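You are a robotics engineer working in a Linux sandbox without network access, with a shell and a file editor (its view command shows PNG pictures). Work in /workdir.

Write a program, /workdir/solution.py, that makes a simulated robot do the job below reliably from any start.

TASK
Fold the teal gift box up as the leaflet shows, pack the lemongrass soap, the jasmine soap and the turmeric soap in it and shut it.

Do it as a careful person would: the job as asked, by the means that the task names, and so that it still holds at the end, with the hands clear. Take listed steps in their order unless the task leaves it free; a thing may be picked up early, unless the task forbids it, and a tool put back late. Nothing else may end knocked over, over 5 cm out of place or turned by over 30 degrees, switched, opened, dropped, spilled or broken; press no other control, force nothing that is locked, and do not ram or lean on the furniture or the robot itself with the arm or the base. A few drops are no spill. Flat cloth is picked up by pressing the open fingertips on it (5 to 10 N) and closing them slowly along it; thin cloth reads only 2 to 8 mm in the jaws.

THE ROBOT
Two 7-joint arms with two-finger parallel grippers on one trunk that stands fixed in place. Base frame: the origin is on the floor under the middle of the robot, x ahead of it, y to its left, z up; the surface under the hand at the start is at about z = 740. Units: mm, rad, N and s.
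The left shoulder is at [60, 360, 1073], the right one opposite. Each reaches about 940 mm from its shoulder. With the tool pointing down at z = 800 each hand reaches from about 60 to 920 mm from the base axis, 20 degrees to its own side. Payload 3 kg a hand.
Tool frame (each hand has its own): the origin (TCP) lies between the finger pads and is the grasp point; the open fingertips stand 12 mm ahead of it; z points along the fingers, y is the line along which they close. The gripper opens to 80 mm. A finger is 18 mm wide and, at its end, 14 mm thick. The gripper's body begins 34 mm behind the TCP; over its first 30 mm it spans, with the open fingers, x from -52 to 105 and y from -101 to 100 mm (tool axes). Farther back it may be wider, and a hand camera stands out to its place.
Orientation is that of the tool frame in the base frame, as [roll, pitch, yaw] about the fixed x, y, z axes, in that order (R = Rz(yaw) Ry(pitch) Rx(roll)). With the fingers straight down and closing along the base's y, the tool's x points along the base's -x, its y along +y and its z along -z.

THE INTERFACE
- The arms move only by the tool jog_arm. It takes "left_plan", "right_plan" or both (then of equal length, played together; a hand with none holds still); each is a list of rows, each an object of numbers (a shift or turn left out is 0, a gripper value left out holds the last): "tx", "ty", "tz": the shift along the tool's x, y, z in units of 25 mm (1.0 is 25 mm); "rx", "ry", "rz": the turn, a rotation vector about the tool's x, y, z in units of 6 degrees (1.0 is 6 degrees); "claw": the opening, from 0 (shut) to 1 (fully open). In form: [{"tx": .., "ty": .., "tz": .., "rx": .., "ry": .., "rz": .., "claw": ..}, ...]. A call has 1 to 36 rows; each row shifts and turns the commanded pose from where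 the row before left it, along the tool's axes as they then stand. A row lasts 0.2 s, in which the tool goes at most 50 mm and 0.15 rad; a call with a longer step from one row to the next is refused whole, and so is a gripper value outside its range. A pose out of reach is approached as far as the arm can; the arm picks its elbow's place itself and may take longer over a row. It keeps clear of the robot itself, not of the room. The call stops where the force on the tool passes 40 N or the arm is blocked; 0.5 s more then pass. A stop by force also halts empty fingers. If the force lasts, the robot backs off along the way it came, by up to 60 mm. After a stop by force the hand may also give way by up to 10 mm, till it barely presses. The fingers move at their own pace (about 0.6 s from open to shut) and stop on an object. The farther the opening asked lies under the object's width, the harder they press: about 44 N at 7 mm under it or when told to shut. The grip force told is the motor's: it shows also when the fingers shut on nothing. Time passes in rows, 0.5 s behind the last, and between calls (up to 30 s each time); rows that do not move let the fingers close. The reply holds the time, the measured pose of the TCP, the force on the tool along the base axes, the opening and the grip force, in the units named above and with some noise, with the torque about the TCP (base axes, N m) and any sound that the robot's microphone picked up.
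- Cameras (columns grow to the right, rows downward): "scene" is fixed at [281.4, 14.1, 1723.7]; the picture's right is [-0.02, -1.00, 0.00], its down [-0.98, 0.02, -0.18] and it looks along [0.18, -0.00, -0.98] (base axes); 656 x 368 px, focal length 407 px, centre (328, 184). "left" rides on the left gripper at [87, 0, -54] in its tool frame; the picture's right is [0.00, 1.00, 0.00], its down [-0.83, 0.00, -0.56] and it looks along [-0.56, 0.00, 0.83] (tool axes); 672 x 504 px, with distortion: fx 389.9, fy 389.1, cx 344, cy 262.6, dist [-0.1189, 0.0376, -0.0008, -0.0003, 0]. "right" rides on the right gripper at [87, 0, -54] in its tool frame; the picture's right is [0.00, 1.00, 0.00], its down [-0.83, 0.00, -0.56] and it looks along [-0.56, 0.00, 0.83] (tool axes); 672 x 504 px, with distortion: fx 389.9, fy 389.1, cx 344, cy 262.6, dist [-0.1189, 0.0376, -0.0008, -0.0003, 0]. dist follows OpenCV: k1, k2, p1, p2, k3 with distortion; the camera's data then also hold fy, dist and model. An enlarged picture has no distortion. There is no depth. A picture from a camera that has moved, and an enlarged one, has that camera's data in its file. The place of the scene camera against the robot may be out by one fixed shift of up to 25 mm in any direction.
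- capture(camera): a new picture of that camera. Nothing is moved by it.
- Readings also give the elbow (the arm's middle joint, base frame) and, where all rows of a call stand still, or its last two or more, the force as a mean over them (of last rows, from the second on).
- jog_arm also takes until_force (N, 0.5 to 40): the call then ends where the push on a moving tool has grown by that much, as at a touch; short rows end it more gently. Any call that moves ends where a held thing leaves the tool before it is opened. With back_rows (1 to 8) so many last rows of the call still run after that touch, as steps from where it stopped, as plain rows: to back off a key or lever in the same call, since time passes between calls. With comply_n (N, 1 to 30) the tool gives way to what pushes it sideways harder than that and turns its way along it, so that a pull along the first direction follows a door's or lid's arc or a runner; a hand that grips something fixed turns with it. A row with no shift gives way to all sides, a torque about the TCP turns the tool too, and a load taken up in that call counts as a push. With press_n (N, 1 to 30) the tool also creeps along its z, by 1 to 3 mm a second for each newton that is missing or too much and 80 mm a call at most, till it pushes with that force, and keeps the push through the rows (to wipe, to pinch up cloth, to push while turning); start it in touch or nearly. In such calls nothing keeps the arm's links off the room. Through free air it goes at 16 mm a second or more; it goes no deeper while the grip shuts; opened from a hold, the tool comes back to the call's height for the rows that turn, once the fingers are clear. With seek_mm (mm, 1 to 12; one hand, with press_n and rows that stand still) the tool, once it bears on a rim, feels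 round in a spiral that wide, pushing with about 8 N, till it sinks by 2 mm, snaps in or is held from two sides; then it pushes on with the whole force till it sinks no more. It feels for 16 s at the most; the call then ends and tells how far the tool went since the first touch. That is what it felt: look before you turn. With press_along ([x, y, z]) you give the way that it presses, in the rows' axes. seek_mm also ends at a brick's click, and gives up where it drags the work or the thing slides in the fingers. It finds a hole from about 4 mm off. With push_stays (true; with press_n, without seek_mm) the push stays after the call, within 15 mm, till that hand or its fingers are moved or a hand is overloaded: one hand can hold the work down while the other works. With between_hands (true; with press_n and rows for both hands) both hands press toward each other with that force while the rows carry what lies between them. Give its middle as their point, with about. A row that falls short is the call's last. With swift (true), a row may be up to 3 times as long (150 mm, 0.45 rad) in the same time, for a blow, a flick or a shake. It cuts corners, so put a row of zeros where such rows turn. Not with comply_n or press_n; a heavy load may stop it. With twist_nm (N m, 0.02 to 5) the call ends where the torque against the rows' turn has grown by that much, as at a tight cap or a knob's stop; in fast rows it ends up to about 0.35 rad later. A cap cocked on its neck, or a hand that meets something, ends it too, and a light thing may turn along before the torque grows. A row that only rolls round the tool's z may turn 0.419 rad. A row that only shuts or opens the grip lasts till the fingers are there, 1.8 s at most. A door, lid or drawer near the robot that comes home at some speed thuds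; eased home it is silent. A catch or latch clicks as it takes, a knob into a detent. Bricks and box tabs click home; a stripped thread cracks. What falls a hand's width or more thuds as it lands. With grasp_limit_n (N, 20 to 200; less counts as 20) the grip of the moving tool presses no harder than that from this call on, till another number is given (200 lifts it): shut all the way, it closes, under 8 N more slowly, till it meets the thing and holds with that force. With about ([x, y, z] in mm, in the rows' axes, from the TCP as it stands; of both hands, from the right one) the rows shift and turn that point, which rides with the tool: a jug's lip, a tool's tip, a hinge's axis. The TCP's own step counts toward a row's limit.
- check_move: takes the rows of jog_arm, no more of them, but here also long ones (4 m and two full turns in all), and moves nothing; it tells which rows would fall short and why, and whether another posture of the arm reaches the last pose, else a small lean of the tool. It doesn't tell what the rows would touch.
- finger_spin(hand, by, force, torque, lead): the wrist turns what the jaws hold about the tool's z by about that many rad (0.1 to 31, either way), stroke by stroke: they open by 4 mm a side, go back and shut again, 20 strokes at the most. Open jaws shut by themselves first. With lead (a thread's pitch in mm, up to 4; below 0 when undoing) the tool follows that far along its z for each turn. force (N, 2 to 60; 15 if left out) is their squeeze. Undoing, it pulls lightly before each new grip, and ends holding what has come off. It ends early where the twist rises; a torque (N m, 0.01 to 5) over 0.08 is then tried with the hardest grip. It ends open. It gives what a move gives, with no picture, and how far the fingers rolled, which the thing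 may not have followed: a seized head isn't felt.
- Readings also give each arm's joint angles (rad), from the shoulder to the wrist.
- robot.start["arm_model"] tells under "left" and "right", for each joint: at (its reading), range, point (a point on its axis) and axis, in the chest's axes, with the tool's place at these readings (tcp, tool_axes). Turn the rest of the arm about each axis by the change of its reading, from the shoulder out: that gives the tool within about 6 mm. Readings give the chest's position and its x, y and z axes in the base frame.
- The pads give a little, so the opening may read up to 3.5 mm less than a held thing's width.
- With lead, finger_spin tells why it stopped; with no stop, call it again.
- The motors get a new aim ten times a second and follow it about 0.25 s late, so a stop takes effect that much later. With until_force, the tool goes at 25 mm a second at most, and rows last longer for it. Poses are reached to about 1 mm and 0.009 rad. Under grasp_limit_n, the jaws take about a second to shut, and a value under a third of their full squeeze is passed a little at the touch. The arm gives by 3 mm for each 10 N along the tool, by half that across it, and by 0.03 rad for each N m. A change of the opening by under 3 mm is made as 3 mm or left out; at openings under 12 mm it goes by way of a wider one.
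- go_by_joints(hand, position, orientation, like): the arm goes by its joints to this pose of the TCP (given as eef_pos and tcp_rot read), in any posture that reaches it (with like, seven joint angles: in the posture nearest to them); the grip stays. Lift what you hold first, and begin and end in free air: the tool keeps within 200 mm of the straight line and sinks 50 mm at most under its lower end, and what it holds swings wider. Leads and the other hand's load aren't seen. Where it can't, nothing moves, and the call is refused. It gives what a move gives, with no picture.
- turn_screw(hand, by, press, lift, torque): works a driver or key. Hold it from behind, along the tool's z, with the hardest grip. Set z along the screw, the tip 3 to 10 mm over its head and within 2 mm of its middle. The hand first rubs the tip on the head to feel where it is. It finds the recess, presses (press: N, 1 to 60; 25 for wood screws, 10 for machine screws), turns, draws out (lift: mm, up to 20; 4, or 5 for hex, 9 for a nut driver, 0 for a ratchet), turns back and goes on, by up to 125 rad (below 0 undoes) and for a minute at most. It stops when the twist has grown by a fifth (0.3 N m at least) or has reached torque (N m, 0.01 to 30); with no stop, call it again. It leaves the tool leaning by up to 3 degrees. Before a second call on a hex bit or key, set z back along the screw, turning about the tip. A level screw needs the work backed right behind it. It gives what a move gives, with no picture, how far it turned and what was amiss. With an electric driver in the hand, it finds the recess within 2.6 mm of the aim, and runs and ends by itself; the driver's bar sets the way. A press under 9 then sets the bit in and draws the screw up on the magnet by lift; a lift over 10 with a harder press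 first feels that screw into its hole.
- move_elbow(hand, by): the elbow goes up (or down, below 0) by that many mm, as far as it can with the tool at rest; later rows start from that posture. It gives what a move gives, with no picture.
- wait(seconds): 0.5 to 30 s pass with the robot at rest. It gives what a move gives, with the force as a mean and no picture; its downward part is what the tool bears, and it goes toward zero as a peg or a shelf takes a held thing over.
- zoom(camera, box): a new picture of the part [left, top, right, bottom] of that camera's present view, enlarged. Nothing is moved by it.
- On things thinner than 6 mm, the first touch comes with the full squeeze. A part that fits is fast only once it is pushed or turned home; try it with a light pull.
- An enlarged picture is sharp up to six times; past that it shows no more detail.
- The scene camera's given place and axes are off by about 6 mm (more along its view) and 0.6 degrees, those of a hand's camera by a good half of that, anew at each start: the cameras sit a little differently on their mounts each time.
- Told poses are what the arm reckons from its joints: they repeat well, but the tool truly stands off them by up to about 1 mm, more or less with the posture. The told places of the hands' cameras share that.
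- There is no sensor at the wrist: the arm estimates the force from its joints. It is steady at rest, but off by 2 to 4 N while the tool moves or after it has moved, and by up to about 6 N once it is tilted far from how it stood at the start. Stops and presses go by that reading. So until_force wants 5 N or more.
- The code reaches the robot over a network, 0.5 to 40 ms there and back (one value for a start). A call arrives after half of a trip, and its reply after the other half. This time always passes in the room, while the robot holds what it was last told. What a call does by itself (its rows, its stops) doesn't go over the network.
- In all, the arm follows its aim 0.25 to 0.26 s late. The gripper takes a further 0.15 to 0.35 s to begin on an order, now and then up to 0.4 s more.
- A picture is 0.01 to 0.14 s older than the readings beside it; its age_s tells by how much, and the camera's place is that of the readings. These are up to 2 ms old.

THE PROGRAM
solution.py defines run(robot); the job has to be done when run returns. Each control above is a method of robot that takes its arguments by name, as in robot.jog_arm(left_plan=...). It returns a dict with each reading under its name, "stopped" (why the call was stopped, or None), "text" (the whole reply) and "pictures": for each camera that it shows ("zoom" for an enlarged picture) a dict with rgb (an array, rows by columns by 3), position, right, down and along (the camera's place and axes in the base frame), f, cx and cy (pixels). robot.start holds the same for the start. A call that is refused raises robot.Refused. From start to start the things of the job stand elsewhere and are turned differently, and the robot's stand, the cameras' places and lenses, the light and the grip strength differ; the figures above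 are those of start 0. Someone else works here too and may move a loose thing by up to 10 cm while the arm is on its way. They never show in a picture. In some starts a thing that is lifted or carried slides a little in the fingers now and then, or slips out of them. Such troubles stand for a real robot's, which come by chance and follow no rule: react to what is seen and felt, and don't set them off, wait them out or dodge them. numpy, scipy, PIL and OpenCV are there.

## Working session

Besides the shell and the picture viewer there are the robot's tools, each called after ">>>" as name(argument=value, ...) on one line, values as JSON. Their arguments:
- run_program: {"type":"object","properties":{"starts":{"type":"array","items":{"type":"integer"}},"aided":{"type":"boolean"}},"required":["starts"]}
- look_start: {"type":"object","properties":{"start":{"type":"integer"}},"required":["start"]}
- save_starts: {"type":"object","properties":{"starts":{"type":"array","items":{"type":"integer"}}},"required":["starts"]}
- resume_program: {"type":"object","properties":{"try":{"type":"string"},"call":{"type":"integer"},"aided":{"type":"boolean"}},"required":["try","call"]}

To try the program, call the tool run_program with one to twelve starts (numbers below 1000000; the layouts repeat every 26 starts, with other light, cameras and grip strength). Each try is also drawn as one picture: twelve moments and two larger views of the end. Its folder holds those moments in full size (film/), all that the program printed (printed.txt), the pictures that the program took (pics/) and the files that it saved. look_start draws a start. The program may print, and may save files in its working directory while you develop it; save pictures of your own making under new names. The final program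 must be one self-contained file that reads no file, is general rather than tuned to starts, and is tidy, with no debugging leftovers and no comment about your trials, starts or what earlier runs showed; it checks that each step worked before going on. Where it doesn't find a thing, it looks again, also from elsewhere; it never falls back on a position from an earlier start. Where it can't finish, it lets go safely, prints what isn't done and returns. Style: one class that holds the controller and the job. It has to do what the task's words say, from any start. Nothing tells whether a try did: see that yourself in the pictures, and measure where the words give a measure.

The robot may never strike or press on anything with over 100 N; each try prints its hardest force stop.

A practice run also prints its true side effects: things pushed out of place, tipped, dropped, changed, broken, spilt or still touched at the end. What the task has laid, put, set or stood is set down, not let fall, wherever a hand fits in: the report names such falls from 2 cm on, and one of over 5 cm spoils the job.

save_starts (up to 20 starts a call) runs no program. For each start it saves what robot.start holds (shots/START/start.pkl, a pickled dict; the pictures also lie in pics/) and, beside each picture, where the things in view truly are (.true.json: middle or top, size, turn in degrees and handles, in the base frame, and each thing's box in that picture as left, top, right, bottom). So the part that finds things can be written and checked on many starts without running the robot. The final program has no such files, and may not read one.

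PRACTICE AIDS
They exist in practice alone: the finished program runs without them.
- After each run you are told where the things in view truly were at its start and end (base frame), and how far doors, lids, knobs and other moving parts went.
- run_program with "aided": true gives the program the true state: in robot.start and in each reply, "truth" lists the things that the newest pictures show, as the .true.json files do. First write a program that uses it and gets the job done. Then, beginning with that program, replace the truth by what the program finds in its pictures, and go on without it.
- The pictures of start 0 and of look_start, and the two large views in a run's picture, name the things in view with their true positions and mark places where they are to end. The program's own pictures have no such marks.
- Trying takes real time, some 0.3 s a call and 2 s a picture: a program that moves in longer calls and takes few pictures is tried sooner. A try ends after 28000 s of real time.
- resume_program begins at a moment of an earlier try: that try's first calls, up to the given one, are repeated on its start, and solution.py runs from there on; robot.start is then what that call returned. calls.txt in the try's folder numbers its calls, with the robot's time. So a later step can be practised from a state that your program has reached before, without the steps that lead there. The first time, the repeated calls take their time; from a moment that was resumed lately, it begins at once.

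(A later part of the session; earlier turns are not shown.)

```bash
cd /workdir; ls; ls src tools; wc -l src/*.py tools/dev.py; cat src/job.py
```

```text
pics
runs
shots
solution.py
src
start0
tools
v
src:
job.py
t_survey.py

tools:
__pycache__
base0.py
build.py
chain.py
dev.py
fk.py
geo.py
mont.py
poses.json
rect.py
  589 src/job.py
    7 src/t_survey.py
  485 tools/dev.py
 1081 total
"""Fold the teal gift box, pack the three soaps into it and shut it.

Lengths are in mm and angles in degrees.  The box's frame has its origin under the middle
of the box's floor, u towards the lid, v to the left and z up from the table.  A hand's pose
is (x, y, z, azimuth, lean x, lean y): the middle of its fingertips, the direction in which
its camera stands out, and how far its wrist leans from the vertical.
"""
import re

import cv2
import numpy as np
from scipy.optimize import least_squares, minimize
from scipy.spatial.transform import Rotation

TABLE = 740.0
BOARD = 3.0             # thickness of the card
TIP = 12.4              # from the TCP to the fingertips
FINGER = 13.5           # thickness of a fingertip
SPRING = 3.1            # N for each mm that the arm is told to sink into something firm
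SIDE = {"left": 1, "right": -1}
OTHER = {"left": "right", "right": "left"}
BASE = (0.0, 0.0, 0.0)  # the base frame as a place (x, y, yaw)
STILL = {}

# The flat blank.  Each panel has a parent and a convex outline whose first edge is its crease.
PANELS = {
    "floor": (None, [(-61.5, -96.5), (61.5, -96.5), (61.5, 96.5), (-61.5, 96.5)]),
    "front wall": ("floor", [(-61.5, -98), (-61.5, 98), (-100.5, 98), (-100.5, -98)]),
    "wall top": ("front wall", [(-100.5, -93.5), (-100.5, 93.5), (-107.5, 93.5), (-107.5, -93.5)]),
    "inner wall": ("wall top", [(-107.5, -93.5), (-107.5, 93.5), (-144, 90.5), (-144, -90.5)]),
    "back wall": ("floor", [(61.5, -96.5), (61.5, 96.5), (100.5, 96.5), (100.5, -96.5)]),
    "lid": ("back wall", [(100.5, -92), (100.5, 92), (213.5, 92), (213.5, -92)]),
    "flap": ("lid", [(213.5, -86), (213.5, 86), (243, 75.5), (243, -75.5)]),
}
PAIRED_PANELS = {
    "{} side": ("floor", [(-58.5, 96.5), (58.5, 96.5), (58.5, 135.5), (-58.5, 135.5)]),
    "{} front ear": ("{} side", [(-58.2, 100), (-58.2, 133.5), (-87.7, 133.5), (-107.7, 124), (-107.7, 100)]),
    "{} back ear": ("{} side", [(58.2, 100), (58.2, 133.5), (85.2, 133.5), (105.2, 124), (105.2, 100)]),
    "{} wing": ("lid", [(108, 92), (208, 92), (195, 122.5), (142, 122.5), (130, 116.5), (120.5, 110),
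                        (113, 103), (109, 97)]),
    "{} tab": ("inner wall", [(-144, 36), (-144, 69), (-147, 67.5), (-147, 37.5)]),
}
PANELS.update({name.format(hand): (parent.format(hand), [(u, sign * v) for u, v in outline])
               for hand, sign in SIDE.items() for name, (parent, outline) in PAIRED_PANELS.items()})
MIDDLE = 48.0           # u of the flat blank's middle

# Kinds of pixel and their colours as (ln red/green, ln blue/green).
WOOD, TEAL, WHITE, GREEN, ORANGE, DARK, HIDDEN = range(7)
COLOURS = np.array([(0.36, -0.54), (-0.95, 0.0), (0.03, -0.07), (-0.8, -0.95), (0.62, -1.15)], np.float32)

# Each soap's colour and the v of its place in the box, in the order of packing.
SOAPS = {"lemongrass": (GREEN, 54.0), "jasmine": (WHITE, 0.0), "turmeric": (ORANGE, -54.0)}
SOAP_U = 3.0
FLAT, ON_EDGE = (68.0, 44.0, 24.0), (68.0, 24.0, 44.0)


def ray(angle):
    """The unit vector in a plane at this angle."""
    return np.array([np.cos(np.radians(angle)), np.sin(np.radians(angle))])


def wrap(angle, period=360):
    return (angle + period / 2) % period - period / 2


def turned(vector):
    """The rotation matrix of a rotation vector in degrees."""
    return Rotation.from_rotvec(np.radians(vector)).as_matrix()


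def unit(vectors):
    return vectors / np.linalg.norm(vectors, axis=-1, keepdims=True)


def placed(place, points):
    """Points (u, v) of the frame at place (x, y, yaw), in the base frame."""
    return np.asarray(points, float) @ turned((0, 0, place[2]))[:2, :2].T + place[:2]


def within(place, points):
    """Points (x, y) of the base frame, in the frame at place."""
    return (np.asarray(points, float) - place[:2]) @ turned((0, 0, place[2]))[:2, :2]


def attitude(pose):
    """The tool's axes at a pose."""
    return turned((-pose[5], pose[4], 0)) @ turned((0, 0, pose[3])) @ np.diag([1.0, -1.0, -1.0])


class GiftBoxJob:
    def __init__(self, robot):
        self.robot = robot
        self.reading = robot.start
        self.arm_model = robot.start["arm_model"]
        self.aim = {hand: self.pose(hand) for hand in SIDE}
        self.mount = {hand: np.zeros(6) for hand in SIDE}     # each hand camera's shift and turn
        self.place = None                                     # the box's (x, y, yaw)
        self.station = None                                   # where the box is to be worked on
        self.angle = dict.fromkeys(PANELS, 0.0)
        self.creased = []
        self.soaps = {}
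        self.packed = []
        self.front_edge = None                                # x of the table's near edge
        self.far_edge = None                                  # (y, x) along the far end of the free table
        self.build_model()

    # ------------------------------------------------------------------ moving

    def pose(self, hand):
        """The hand's measured pose."""
        axes = Rotation.from_euler("xyz", self.reading[hand + "_tcp_rot"]).as_matrix()
        tip = np.array(self.reading[hand + "_eef_pos"]) + TIP * axes[:, 2] - (0, 0, TABLE)
        tilt = np.degrees(np.arccos(np.clip(-axes[2, 2], -1, 1)))
        lean = -tilt * axes[:2, 2] / max(np.hypot(*axes[:2, 2]), 1e-9)
        across = turned((lean[1], -lean[0], 0)) @ axes[:, 0]
        middle = 135 * SIDE[hand]
        return np.array([*tip, middle + wrap(np.degrees(np.arctan2(across[1], across[0])) - middle), *lean])

    def to(self, u, v, z, azimuth, lean=(0, 0), pace=35, claw=None, frame=None):
        """A step to a pose in the box's frame or in another, at so many mm a row."""
        frame = self.place if frame is None else frame
        pose = np.array([*placed(frame, (u, v)), z, azimuth + frame[2], *placed((0, 0, frame[2]), lean)])
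        return {"pose": pose, "pace": pace, "claw": claw}

    @staticmethod
    def shifted(step, by, **changes):
        """The step, shifted along the base's axes."""
        return {**step, "pose": step["pose"] + np.r_[by, 0, 0, 0], **changes}

    def spread(self, hand, steps):
        """Steps as one pose and opening for each row."""
        rows, last = [], self.aim[hand]
        for step in steps:
            pose = step.get("pose", last)
            change = pose - last
            turn = abs(change[3]) + np.hypot(*change[4:])
            count = int(np.ceil(max(1, np.linalg.norm(change[:3]) / step.get("pace", 35), turn / 8) - 1e-6))
            rows += [{"pose": last + change * (i + 1) / count, "claw": step.get("claw")} for i in range(count)]
            last = pose
        return rows

    def plan(self, hand, rows):
        """Rows of poses as jog_arm takes them; the hand's aim follows."""
        plan = []
        for row in rows:
            before, after = attitude(self.aim[hand]), attitude(row["pose"])
            shift = row["pose"][:3] - self.aim[hand][:3] - TIP * (after[:, 2] - before[:, 2])
            turn = np.degrees(Rotation.from_matrix(before.T @ after).as_rotvec())
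            values = zip(("tx", "ty", "tz", "rx", "ry", "rz"), [*(before.T @ shift / 25), *(turn / 6)])
            plan.append({key: float(value) for key, value in values if abs(value) > 1e-7})
            if row["claw"] is not None:
                plan[-1]["claw"] = row["claw"] / 80
            self.aim[hand] = row["pose"]
        return plan

    def move(self, steps, may_stop=False, **options):
        """Play the steps of one hand or of both together.

        A stop is an error unless may_stop is set; then its reason is returned.
        """
        while any(steps.values()):
            rows = {hand: self.spread(hand, path) for hand, path in steps.items()}
            count = min(36, max(map(len, rows.values())))
            plans = {hand + "_plan": (self.plan(hand, path[:count]) + [{}] * count)[:count]
                     for hand, path in rows.items()}
            self.reading = self.robot.jog_arm(**plans, **options)
            stop = self.reading["stopped"] or ("out of reach" in self.reading["text"] and "a pose is out of reach")
            if stop:
                self.aim.update({hand: self.pose(hand) for hand in rows})
                if may_stop:
                    return stop
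                if "held thing" not in stop:
                    raise RuntimeError(stop)
                count = int(re.search(r"row (\d+)", stop).group(1)) - 1
            steps = {hand: path[count:] for hand, path in rows.items()}
        return None

    def go(self, hand, *steps, **options):
        return self.move({hand: steps}, **options)

    def pause(self, seconds):
        self.reading = self.robot.wait(seconds=seconds)

    def rise(self, hand, height, pace=20):
        """Take the hand straight up, gently at first."""
        here = {"pose": self.aim[hand]}
        climb = height - here["pose"][2]
        if climb > 0:
            self.go(hand, self.shifted(here, (0, 0, min(climb, 12)), pace=4), self.shifted(here, (0, 0, climb), pace=pace))

    def approach(self, hand, step, height=110, elbow=None):
        """Bring the hand over a step's pose at a safe height, then down to it."""
        height = max(height, step["pose"][2])
        self.rise(hand, height)
        over = self.shifted(step, (0, 0, height - step["pose"][2]), pace=35)
        if elbow is None:
            self.go(hand, over, {**step, "pace": 25})
        else:
            self.go(hand, over)
            self.swing_elbow(hand, elbow)
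            if height > step["pose"][2]:
                self.go(hand, {**step, "pace": 25})

    def land(self, hand, step, force):
        """Set the fingertips slowly on a surface, which they touch at the step's pose, and press."""
        for _ in range(3):
            path = [self.shifted(step, (0, 0, z), pace=pace)
                    for z, pace in ((7, 25), (3, 2), (-1.2, 0.6), (-max(force / SPRING, 1.2), 1.5))]
            if not self.go(hand, *path, STILL, STILL, may_stop=True):
                return self.pose(hand)[2]
        raise RuntimeError(f"the {hand} hand finds no footing")

    def arm_shape(self, hand, joints):
        """The TCP, the tool's axes and the elbow's outward swing at these joint angles."""
        model = self.arm_model[hand]
        axes, origin, points = np.eye(3), np.array(self.reading["chest position"], float), []
        for point, axis, at, joint in zip(np.array(model["point"]), np.array(model["axis"]), model["at"], joints):
            points.append(axes @ point + origin)
            turn = turned(unit(axis) * np.degrees(joint - at))
            origin, axes = origin + axes @ (point - turn @ point), axes @ turn
        reach, elbow = unit(points[4] - points[0]), points[3] - points[0]
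        up = unit((0, 0, 1) - reach * reach[2])
        swing = np.degrees(np.arctan2(SIDE[hand] * elbow @ np.cross(up, reach), elbow @ up))
        return axes @ model["tcp"] + origin, axes @ np.array(model["tool_axes"]).T, swing

    def swing_elbow(self, hand, swing):
        """Turn the elbow outwards, so that the two forearms keep clear of each other."""
        joints = self.reading[hand + "_joint angles"]
        if abs(self.arm_shape(hand, joints)[2] - swing) < 12:
            return
        axes = attitude(self.aim[hand])
        tcp = self.aim[hand][:3] + (0, 0, TABLE) - TIP * axes[:, 2]

        def miss(trial):
            position, tool, now = self.arm_shape(hand, trial)
            return np.r_[position - tcp, 200 * Rotation.from_matrix(tool @ axes.T).as_rotvec(), 0.3 * (now - swing)]

        low, high = np.array(self.arm_model[hand]["range"]).T + [[0.1], [-0.1]]
        seed = np.clip([-0.4, 0.9, 1.0, 2.3, -1.3, 0.7, joints[6]], low + 0.01, high - 0.01)
        like = least_squares(miss, seed, bounds=(low, high)).x
        try:
            self.reading = self.robot.go_by_joints(hand=hand, position=tcp.tolist(), like=like.tolist(),
                                                   orientation=Rotation.from_matrix(axes).as_euler("xyz").tolist())
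        except self.robot.Refused:
            return
        if self.reading["stopped"]:
            self.aim[hand] = self.pose(hand)
            raise RuntimeError(self.reading["stopped"])

    def stand_by(self, hand, u=30):
        """Take the hand to where it waits, high beside the box, with its camera on the box."""
        sign = SIDE[hand]
        self.approach(hand, self.to(u, sign * 130, 175, sign * 90, claw=80), elbow=50)

    def stand_back(self, hand):
        """Take the hand to where its camera overlooks its half of the table."""
        sign = SIDE[hand]
        step = self.to(550, sign * 380, 380, sign * 90, (0, -sign * 15), claw=80, frame=BASE)
        self.rise(hand, 300)
        self.approach(hand, step, height=0, elbow=35) if self.aim[hand][2] >= 380 else self.go(hand, step)

    # ------------------------------------------------------------------ pictures

    def look(self, hand):
        """A picture from a hand's camera, with the kind of each pixel and its amount of teal."""
        view = dict(self.robot.capture(camera=hand)["pictures"][hand], hand=hand)
        self.sort_pixels(view, self.pose(hand), self.reading[hand + "_grip_width"])
        return view

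    def sort_pixels(self, view, pose, opening):
        image = cv2.GaussianBlur(view["rgb"].astype(np.float32), (0, 0), 0.8)
        colour = np.log((image[..., ::2] + 3) / (image[..., 1:2] + 3))
        kind = ((colour[..., None, :] - COLOURS) ** 2).sum(-1).argmin(-1).astype(np.uint8)
        light = image.sum(-1)
        kind[(light < 45) | ((kind == WHITE) & (light < 0.75 * np.median(light)))] = DARK
        for sign in SIDE.values():
            corners = np.array([(x, sign * (opening / 2 + y), z) for x in (-13, 13)
                                for y, z in ((-3, 3), (17, 3), (-3, -20), (29, -30), (6, -48), (29, -48))])
            hull = cv2.convexHull(self.project(view, pose[:3] + corners @ attitude(pose).T).astype(np.int32))
            cv2.fillConvexPoly(kind, hull, HIDDEN)
        view.update(kind=kind, teal=image @ np.float32([-0.55, 0.5, 0.5]))

    def camera(self, view, mount=None):
        """The camera's place over the table and its axes, corrected for how it sits on the hand."""
        mount = self.mount[view["hand"]] if mount is None else mount
        axes = np.column_stack([view["right"], view["down"], view["along"]])
        return view["position"] - np.array([0, 0, TABLE]) + axes @ mount[:3], axes @ turned(mount[3:])

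    def project(self, view, points):
        """The pixels at which points (x, y, z over the table) appear."""
        eye, axes = self.camera(view)
        seen = (points - eye) @ axes
        x, y = np.clip(np.moveaxis(seen[..., :2] / np.maximum(seen[..., 2:], 1), -1, 0), -3, 3)
< truncated lines 322-352 >
        """The place near one of the seeds at which a shape's outline best covers its colours, and how well."""
        worths = [cv2.GaussianBlur(np.float32(worth)[view["kind"]], (0, 0), 1.5) for view in views]

        def cost(place):
            return -self.overlap(views, worths, shapes_at(place))[0]

        fits = [minimize(cost, seed, method="Nelder-Mead", options={
            "initial_simplex": seed + np.vstack([np.zeros(3), stride * np.eye(3)]), "xatol": 0.3, "fatol": 20})
            for seed in sorted(np.array(seeds, float), key=cost)[:3]]
        best = min(fits, key=lambda fit: fit.fun).x
        total, area = self.overlap(views, worths, shapes_at(best))
        return np.array([*best[:2], wrap(best[2])]), total, total / max(area, 1)

    # ------------------------------------------------------------------ the box's model

    def build_model(self):
        """Each panel's crease, corners and faces, and points along all edges."""
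        self.hinge, self.corners, self.faces = {}, {}, {}
        owners, points, tangents, inwards = [], [], [], []
        for index, (name, (_, outline)) in enumerate(PANELS.items()):
            flat = np.array([(u, v, 0.0) for u, v in outline])
            spans = np.roll(flat, -1, 0) - flat
            normals = unit(np.cross(spans, (0, 0, 1)))
            normals *= np.sign(normals[0] @ (flat[0] - flat.mean(0)))
            creases = [np.array(other[:2]) for key, (parent, other) in PANELS.items() if name in (key, parent)]
            folded = [any(np.abs((ends - start[:2]) @ normal[:2]).max() < 0.6
                          and np.linalg.norm(ends[1] - ends[0]) > 0.6 * np.linalg.norm(span) for ends in creases)
                      for start, span, normal in zip(flat, spans, normals)]
            self.hinge[name] = flat[0] + (0, 0, BOARD / 2), np.cross((0, 0, 1), normals[0])
            self.corners[name] = np.vstack([flat, flat + (0, 0, BOARD)])
            self.faces[name] = (np.vstack([normals, (0, 0, -1), (0, 0, 1)]),
                                np.r_[(normals * flat).sum(1), 0, BOARD], np.r_[folded, True, True])
            for start, span, normal in zip(flat, spans, normals):
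                count = max(1, int(np.linalg.norm(span) / 5))
                for share in (np.arange(count) + 0.5) / count:
                    for z in (0, BOARD):
                        owners.append(index)
                        points.append(start + share * span + (0, 0, z))
                        tangents.append(unit(span))
                        inwards.append(-normal)
        self.edge_points = tuple(map(np.array, (owners, points, tangents, inwards)))

    def panel_poses(self, place, angle):
        """The axes and origin of each panel, as two arrays."""
        poses = {None: (turned((0, 0, place[2])), np.array([*place[:2], 0]))}
        for name, (parent, _) in PANELS.items():
            (axes, origin), (point, axis) = poses[parent], self.hinge[name]
            turn = turned(axis * angle[name])
            poses[name] = axes @ turn, origin + axes @ (point - turn @ point)
        return tuple(np.array([poses[name][part] for name in PANELS]) for part in (0, 1))

    def box_shapes(self, place):
        return [corners @ axes.T + origin
                for corners, axes, origin in zip(self.corners.values(), *self.panel_poses(place, self.angle))]

    def cast(self, poses, eye, targets):
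        """For rays from the eye to targets: how much of the way they meet the box, and whether it is teal there."""
        nearest, teal = np.full(len(targets), np.inf), np.zeros(len(targets), bool)
        for (normals, levels, printed), axes, origin in zip(self.faces.values(), *poses):
            slope = (targets - eye) @ axes @ normals.T + 1e-9
            way = (levels - normals @ ((eye - origin) @ axes)) / slope
            entries = np.where(slope < 0, way, 0)
            entry = entries.max(1)
            hit = entry < np.minimum(np.where(slope > 0, way, np.inf).min(1), nearest)
            nearest[hit], teal[hit] = entry[hit], printed[entries.argmax(1)[hit]]
        return nearest, teal

    def find_edges(self, view, place, angle, reach, only=None):
        """Where the picture shows the edges at which the model's teal ends.

        Gives the edge points that should be in view, how far off each was found (nan if not within reach),
        the plane through the camera in which it lies, and whether it runs along u.
        """
        poses = self.panel_poses(place, angle)
        owners, points, tangents, inwards = self.edge_points
        chosen = np.flatnonzero(owners == list(PANELS).index(only)) if only else np.arange(len(owners))
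        points, tangents, inwards = (np.einsum("nij,nj->ni", poses[0][owners[chosen]], vectors[chosen])
                                     for vectors in (points, tangents, inwards))
        points += poses[1][owners[chosen]]
        eye, axes = self.camera(view)
        depth = np.linalg.norm(points - eye, axis=1)
        pixel = depth / view["f"]
        out = unit(np.cross(points - eye, tangents))
        out *= np.where((out * inwards).sum(1) > 0, -1, 1)[:, None]
        keep = self.kinds_at(view, (points - 2.5 * pixel[:, None] * out)[None])[0] != HIDDEN
        for offset in (-1, 1, -2.5, 2.5):
            way, teal = self.cast(poses, eye, (points + offset * pixel[:, None] * out)[keep])
            keep[keep] = ~teal if offset > 0 else teal & (np.abs(way - 1) * depth[keep] < 8)
        if not keep.any():
            return chosen[keep], np.zeros(0), np.zeros((0, 3)), np.zeros(0, bool)
        chosen, points, tangents, out, pixel = (part[keep] for part in (chosen, points, tangents, out, pixel))

        offsets = np.maximum(reach, 3 * pixel)[:, None] * np.linspace(-1, 1, 61)

        def across(pixels):
            return points[:, None] + (offsets + pixels * pixel[:, None])[..., None] * out[:, None]

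        inner, before, after, outer = (cv2.remap(view["teal"], self.project(view, across(pixels)), None, cv2.INTER_LINEAR)
                                       for pixels in (-2, -0.7, 0.7, 2))
        inside, outside = self.kinds_at(view, across(-2)), self.kinds_at(view, across(2))
        fall = before - after
        peak = (fall >= np.roll(fall, 1, 1)) & (fall > np.roll(fall, -1, 1))
        peak &= (inside == TEAL) & (outside != HIDDEN) & (outer < 0.55 * inner) & (fall > 0.25 * (inner - outer))
        peak[:, [0, -1]] = False
        best = np.where(peak, np.abs(offsets), np.inf).argmin(1)
        miss = np.where(peak.any(1), offsets[np.arange(len(best)), best], np.nan)
        planes = unit(np.cross(points + np.nan_to_num(miss)[:, None] * out - eye, tangents)) @ axes
        telling = peak.any(1) | (np.isin(inside[:, 30], (TEAL, WOOD)) & np.isin(outside[:, 30], (TEAL, WOOD)))
        lengthwise = np.abs(tangents[:, :2] @ ray(place[2])) > 0.7
        return tuple(part[telling] for part in (chosen, miss, planes, lengthwise))

    def fit_box(self, views, reaches=(7, 4, 2.5), calibrate=False):
        """Fit the box's place and creases, or the cameras' mounts too, to pictures; tells whether they agree."""
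        free = list(self.creased)
        start = np.r_[self.place, [self.angle[name] for name in free]]
        slack = np.r_[[30.0] * 3, [3.0] * len(free)]
        if calibrate:
            start = np.r_[start, self.mount["left"], self.mount["right"]]
            slack = np.r_[slack, ([3.5] * 3 + [0.35] * 3) * 2]

        def unpack(values):
            mounts = dict(zip(SIDE, values[-12:].reshape(2, 6))) if calibrate else self.mount
            return values[:3], {**self.angle, **dict(zip(free, values[3:]))}, mounts

        def errors(values, found):
            place, angle, mounts = unpack(values)
            axes, origins = self.panel_poses(place, angle)
            parts = [(values - start) / slack]
            for view, (chosen, planes) in zip(views, found):
                owners = self.edge_points[0][chosen]
                points = np.einsum("nij,nj->ni", axes[owners], self.edge_points[1][chosen]) + origins[owners]
                eye, camera = self.camera(view, mounts[view["hand"]])
                parts.append((((points - eye) @ camera) * planes).sum(1))
            return np.concatenate(parts)

        values = start
        for reach in reaches:
            edges = [self.find_edges(view, *unpack(values)[:2], reach) for view in views]
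            found = [(chosen[np.isfinite(miss)], planes[np.isfinite(miss)]) for chosen, miss, planes, _ in edges]
            values = least_squares(errors, values, args=(found,), loss="cauchy", f_scale=reach / 3, max_nfev=12).x
            self.mount = unpack(values)[2]
        place, angle, _ = unpack(values)
        edges = [self.find_edges(view, place, angle, 3) for view in views]
        miss, lengthwise = (np.concatenate([edge[part] for edge in edges]) for part in (1, 3))
        close = np.abs(np.nan_to_num(miss, nan=9)) < 2
        self.agreement = [(close[group].sum(), group.sum()) for group in (lengthwise, ~lengthwise)]
        if any(close[group].sum() < max(10, 0.55 * group.sum()) for group in (lengthwise, ~lengthwise)):
            return False
        self.place, self.angle = place, angle
        return True

    def read_crease(self, views, name):
        """The angle at which a panel's edges best agree with the pictures."""
        def agreement(angle):
            misses = [self.find_edges(view, self.place, {**self.angle, name: angle}, 4, name)[1] for view in views]
            return (np.exp(-(np.nan_to_num(np.concatenate(misses), nan=9) / 2) ** 2) - 0.35).sum()

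        self.angle[name] = float(max(np.arange(0, 126, 3), key=agreement))
        if name not in self.creased:
            self.creased.append(name)

    # ------------------------------------------------------------------ finding things

    def overview(self):
        for hand in SIDE:
            self.stand_back(hand)
        return [self.look(hand) for hand in SIDE]

    def find_table(self, views):
        """The table's near edge, and how far it is free before the leaflet or the wall."""
        kinds, grid = self.chart(views, 0)
        xs, ys = grid[:, 0, 0], grid[0, :, 1]
        middle = kinds[:, np.abs(ys) < 400]
        rows = np.isin(middle, (WOOD, TEAL)).sum(1) > 0.6 * np.maximum((middle != HIDDEN).sum(1), 20)
        self.front_edge = xs[np.convolve(rows, np.ones(10), "valid").argmax()]
        wood = cv2.morphologyEx(np.uint8(kinds == WOOD), cv2.MORPH_OPEN, np.ones((2, 2)))
        wood_beyond = cv2.dilate(wood, np.ones((30, 1)), anchor=(0, 0))
        blocked = (kinds == WHITE) & (wood_beyond == 0) & (xs > self.front_edge + 300)[:, None]
        blocked[-1] = True
        self.far_edge = ys, cv2.medianBlur(np.float32(xs[blocked.argmax(0)])[None], 5)[0]

    def room(self, y, spread):
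        """The x up to which the table is free between y - spread and y + spread."""
        ys, xs = self.far_edge
        return xs[np.abs(ys - np.clip(y, ys[0], ys[-1])) <= spread].min()

    def find_box(self, views):
        """Look for the box anywhere on the table."""
        kinds, grid = self.chart(views, BOARD)
        teal = cv2.morphologyEx(np.uint8(kinds == TEAL), cv2.MORPH_CLOSE, np.ones((3, 3)))
        count, labels, stats, _ = cv2.connectedComponentsWithStats(teal)
        if count < 2:
            return False
        middle = grid[labels == 1 + stats[1:, cv2.CC_STAT_AREA].argmax()].mean(0)[:2]
        offset = np.vstack(self.box_shapes(BASE))[:, :2].mean(0)
        seeds = [(*(middle - placed((0, 0, yaw), offset)), yaw) for yaw in range(0, 360, 10)]
        worth = np.zeros(7)
        worth[[TEAL, WOOD]] = 1, -1
        self.place, _, share = self.match(views, worth, self.box_shapes, seeds, 12)
        return share > 0.4 and self.fit_box(views, reaches=(14, 8, 5))

    def search_box(self):
        """Find the box from high up, and from other places if it does not show."""
        views = self.overview()
        for x in (400, 650, None):
            if self.find_box(views):
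                return
            if x is None:
                raise RuntimeError("the box is not to be found")
            self.move({hand: [self.to(x, sign * 240, 400, sign * 90, (0, -sign * 15), frame=BASE)]
                       for hand, sign in SIDE.items()})
            views = [self.look(hand) for hand in SIDE]

    def calibrate(self):
        """Learn how the cameras sit on the hands from several views of the flat blank."""
        views = []
        for hand, sign in SIDE.items():
            self.stand_back(OTHER[hand])
            for azimuth, lean, distance in ((90, -20, 330), (10, -12, 280), (90, 5, 220), (170, 0, 280)):
                step = self.to(MIDDLE, 0, 0, sign * azimuth, lean * ray(sign * azimuth), claw=80)
                axes = attitude(step["pose"])
                eye = axes @ (87, 0, -54 - TIP)
                self.go(hand, self.shifted(step, -distance * axes @ (-0.56, 0, 0.83) - eye))
                views.append(self.look(hand))
        before = self.mount
        if not self.fit_box(views, reaches=(12, 8, 4, 2.5), calibrate=True):
            self.mount = before
            return False
        return True

    @staticmethod
    def soap_shape(place, size, floor=0.0):
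        corners = np.array([(u, v) for u in (-0.5, 0.5) for v in (-0.5, 0.5)]) * (size[0] - 1, size[1] - 1)
        return [np.array([(*corner, z) for corner in placed(place, corners) for z in (floor, floor + size[2] - 0.5)])]

    def find_soap(self, views, name, near=None):
        """Look for a soap, anywhere or near a point; tells whether it was found."""
        colour = SOAPS[name][0]
        kinds, grid = self.chart(views, 18)
        own = np.float32(kinds == colour)
        score = cv2.blur(own, (13, 13))
        if colour == WHITE:
            score -= cv2.blur(np.float32(np.isin(kinds, (GREEN, ORANGE))), (11, 11)) + 1.5 * cv2.blur(own, (37, 37))
        ys, xs = self.far_edge
        score[(grid[..., 0] < self.front_edge) | (grid[..., 0] > xs - 15)] = 0
        if near is not None:
            score[np.linalg.norm(grid[..., :2] - near, axis=-1) > 130] = 0
        if score.max() < 0.2:
            return False
        middle = grid.reshape(-1, 3)[score.argmax(), :2]
        worth = np.array([-1, -1, 0.6, -1, -1, -0.3, 0])
        worth[colour] = 1
        floor = BOARD if self.in_tray(middle) else 0
        seeds = [(*middle, yaw) for yaw in range(0, 180, 20)]
        fits = {size: self.match(views, worth, lambda place: self.soap_shape(place, size, floor), seeds, 6)
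                for size in (FLAT, ON_EDGE)}
        size = ON_EDGE if fits[ON_EDGE][1] > 1.04 * fits[FLAT][1] else FLAT
        place, _, share = fits[size]
        if share < 0.5:
            return False
        self.soaps[name] = {"place": place, "size": size, "floor": floor, "share": share}
        return True

    def in_tray(self, point):
        return bool(self.creased) and bool((np.abs(within(self.place, point)) < (58, 95)).all())
```

```bash
cd /workdir; sed -n 248,292p src/job.py; cat src/t_survey.py tools/build.py; ls runs/057_start0 runs/057_start0/pics; cat runs/057_start0/printed.txt | head -30
```

```text
            raise RuntimeError(self.reading["stopped"])

    def stand_by(self, hand, u=30):
        """Take the hand to where it waits, high beside the box, with its camera on the box."""
        sign = SIDE[hand]
        self.approach(hand, self.to(u, sign * 130, 175, sign * 90, claw=80), elbow=50)

    def stand_back(self, hand):
        """Take the hand to where its camera overlooks its half of the table."""
        sign = SIDE[hand]
        step = self.to(550, sign * 380, 380, sign * 90, (0, -sign * 15), claw=80, frame=BASE)
        self.rise(hand, 300)
        self.approach(hand, step, height=0, elbow=35) if self.aim[hand][2] >= 380 else self.go(hand, step)

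    # ------------------------------------------------------------------ pictures

    def look(self, hand):
        """A picture from a hand's camera, with the kind of each pixel and its amount of teal."""
        view = dict(self.robot.capture(camera=hand)["pictures"][hand], hand=hand)
        self.sort_pixels(view, self.pose(hand), self.reading[hand + "_grip_width"])
        return view

    def sort_pixels(self, view, pose, opening):
        image = cv2.GaussianBlur(view["rgb"].astype(np.float32), (0, 0), 0.8)
        colour = np.log((image[..., ::2] + 3) / (image[..., 1:2] + 3))
        kind = ((colour[..., None, :] - COLOURS) ** 2).sum(-1).argmin(-1).astype(np.uint8)
        light = image.sum(-1)
        kind[(light < 45) | ((kind == WHITE) & (light < 0.75 * np.median(light)))] = DARK
        for sign in SIDE.values():
            corners = np.array([(x, sign * (opening / 2 + y), z) for x in (-13, 13)
                                for y, z in ((-3, 3), (17, 3), (-3, -20), (29, -30), (6, -48), (29, -48))])
            hull = cv2.convexHull(self.project(view, pose[:3] + corners @ attitude(pose).T).astype(np.int32))
            cv2.fillConvexPoly(kind, hull, HIDDEN)
        view.update(kind=kind, teal=image @ np.float32([-0.55, 0.5, 0.5]))

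    def camera(self, view, mount=None):
        """The camera's place over the table and its axes, corrected for how it sits on the hand."""
        mount = self.mount[view["hand"]] if mount is None else mount
        axes = np.column_stack([view["right"], view["down"], view["along"]])
        return view["position"] - np.array([0, 0, TABLE]) + axes @ mount[:3], axes @ turned(mount[3:])

    def project(self, view, points):
        """The pixels at which points (x, y, z over the table) appear."""
        eye, axes = self.camera(view)
        seen = (points - eye) @ axes
import pickle
def run(robot):
    j=GiftBoxJob(robot)
    views=j.overview()
    pickle.dump([({k:v for k,v in w.items() if k not in('kind','teal')},j.pose(w['hand']),80) for w in views],open('survey.pkl','wb'))
    j.find_table(views); ok=j.find_box(views)
    print(j.front_edge,j.room(0,110),ok,j.place.round(1),j.agreement,[(j.find_soap(views,n) and j.soaps[n]['place'].round().tolist()) for n in SOAPS],[round(j.arm_shape(h,j.reading[h+'_joint angles'])[2]) for h in SIDE])
import sys
s=open('/workdir/src/job.py').read()
for f in sys.argv[1:]: s+='\n\n'+open('/workdir/src/'+f).read()
open('/workdir/solution.py','w').write(s); compile(s,'solution.py','exec')
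runs/057_start0:
calls.txt
film
film.png
pics
printed.txt
solution.py
survey.pkl

runs/057_start0/pics:
000_left.json
000_left.png
000_right.json
000_right.png
000_scene.json
000_scene.png
005_left.json
005_left.png
006_right.json
006_right.png
292.0 708.0 False [ 492.5   86.9 -168.8] [(np.int64(48), np.int64(246)), (np.int64(93), np.int64(191))] [[515.0, 275.0, 70.0], [377.0, 289.0, -169.0], [370.0, -203.0, -167.0]] [0, 6]
```

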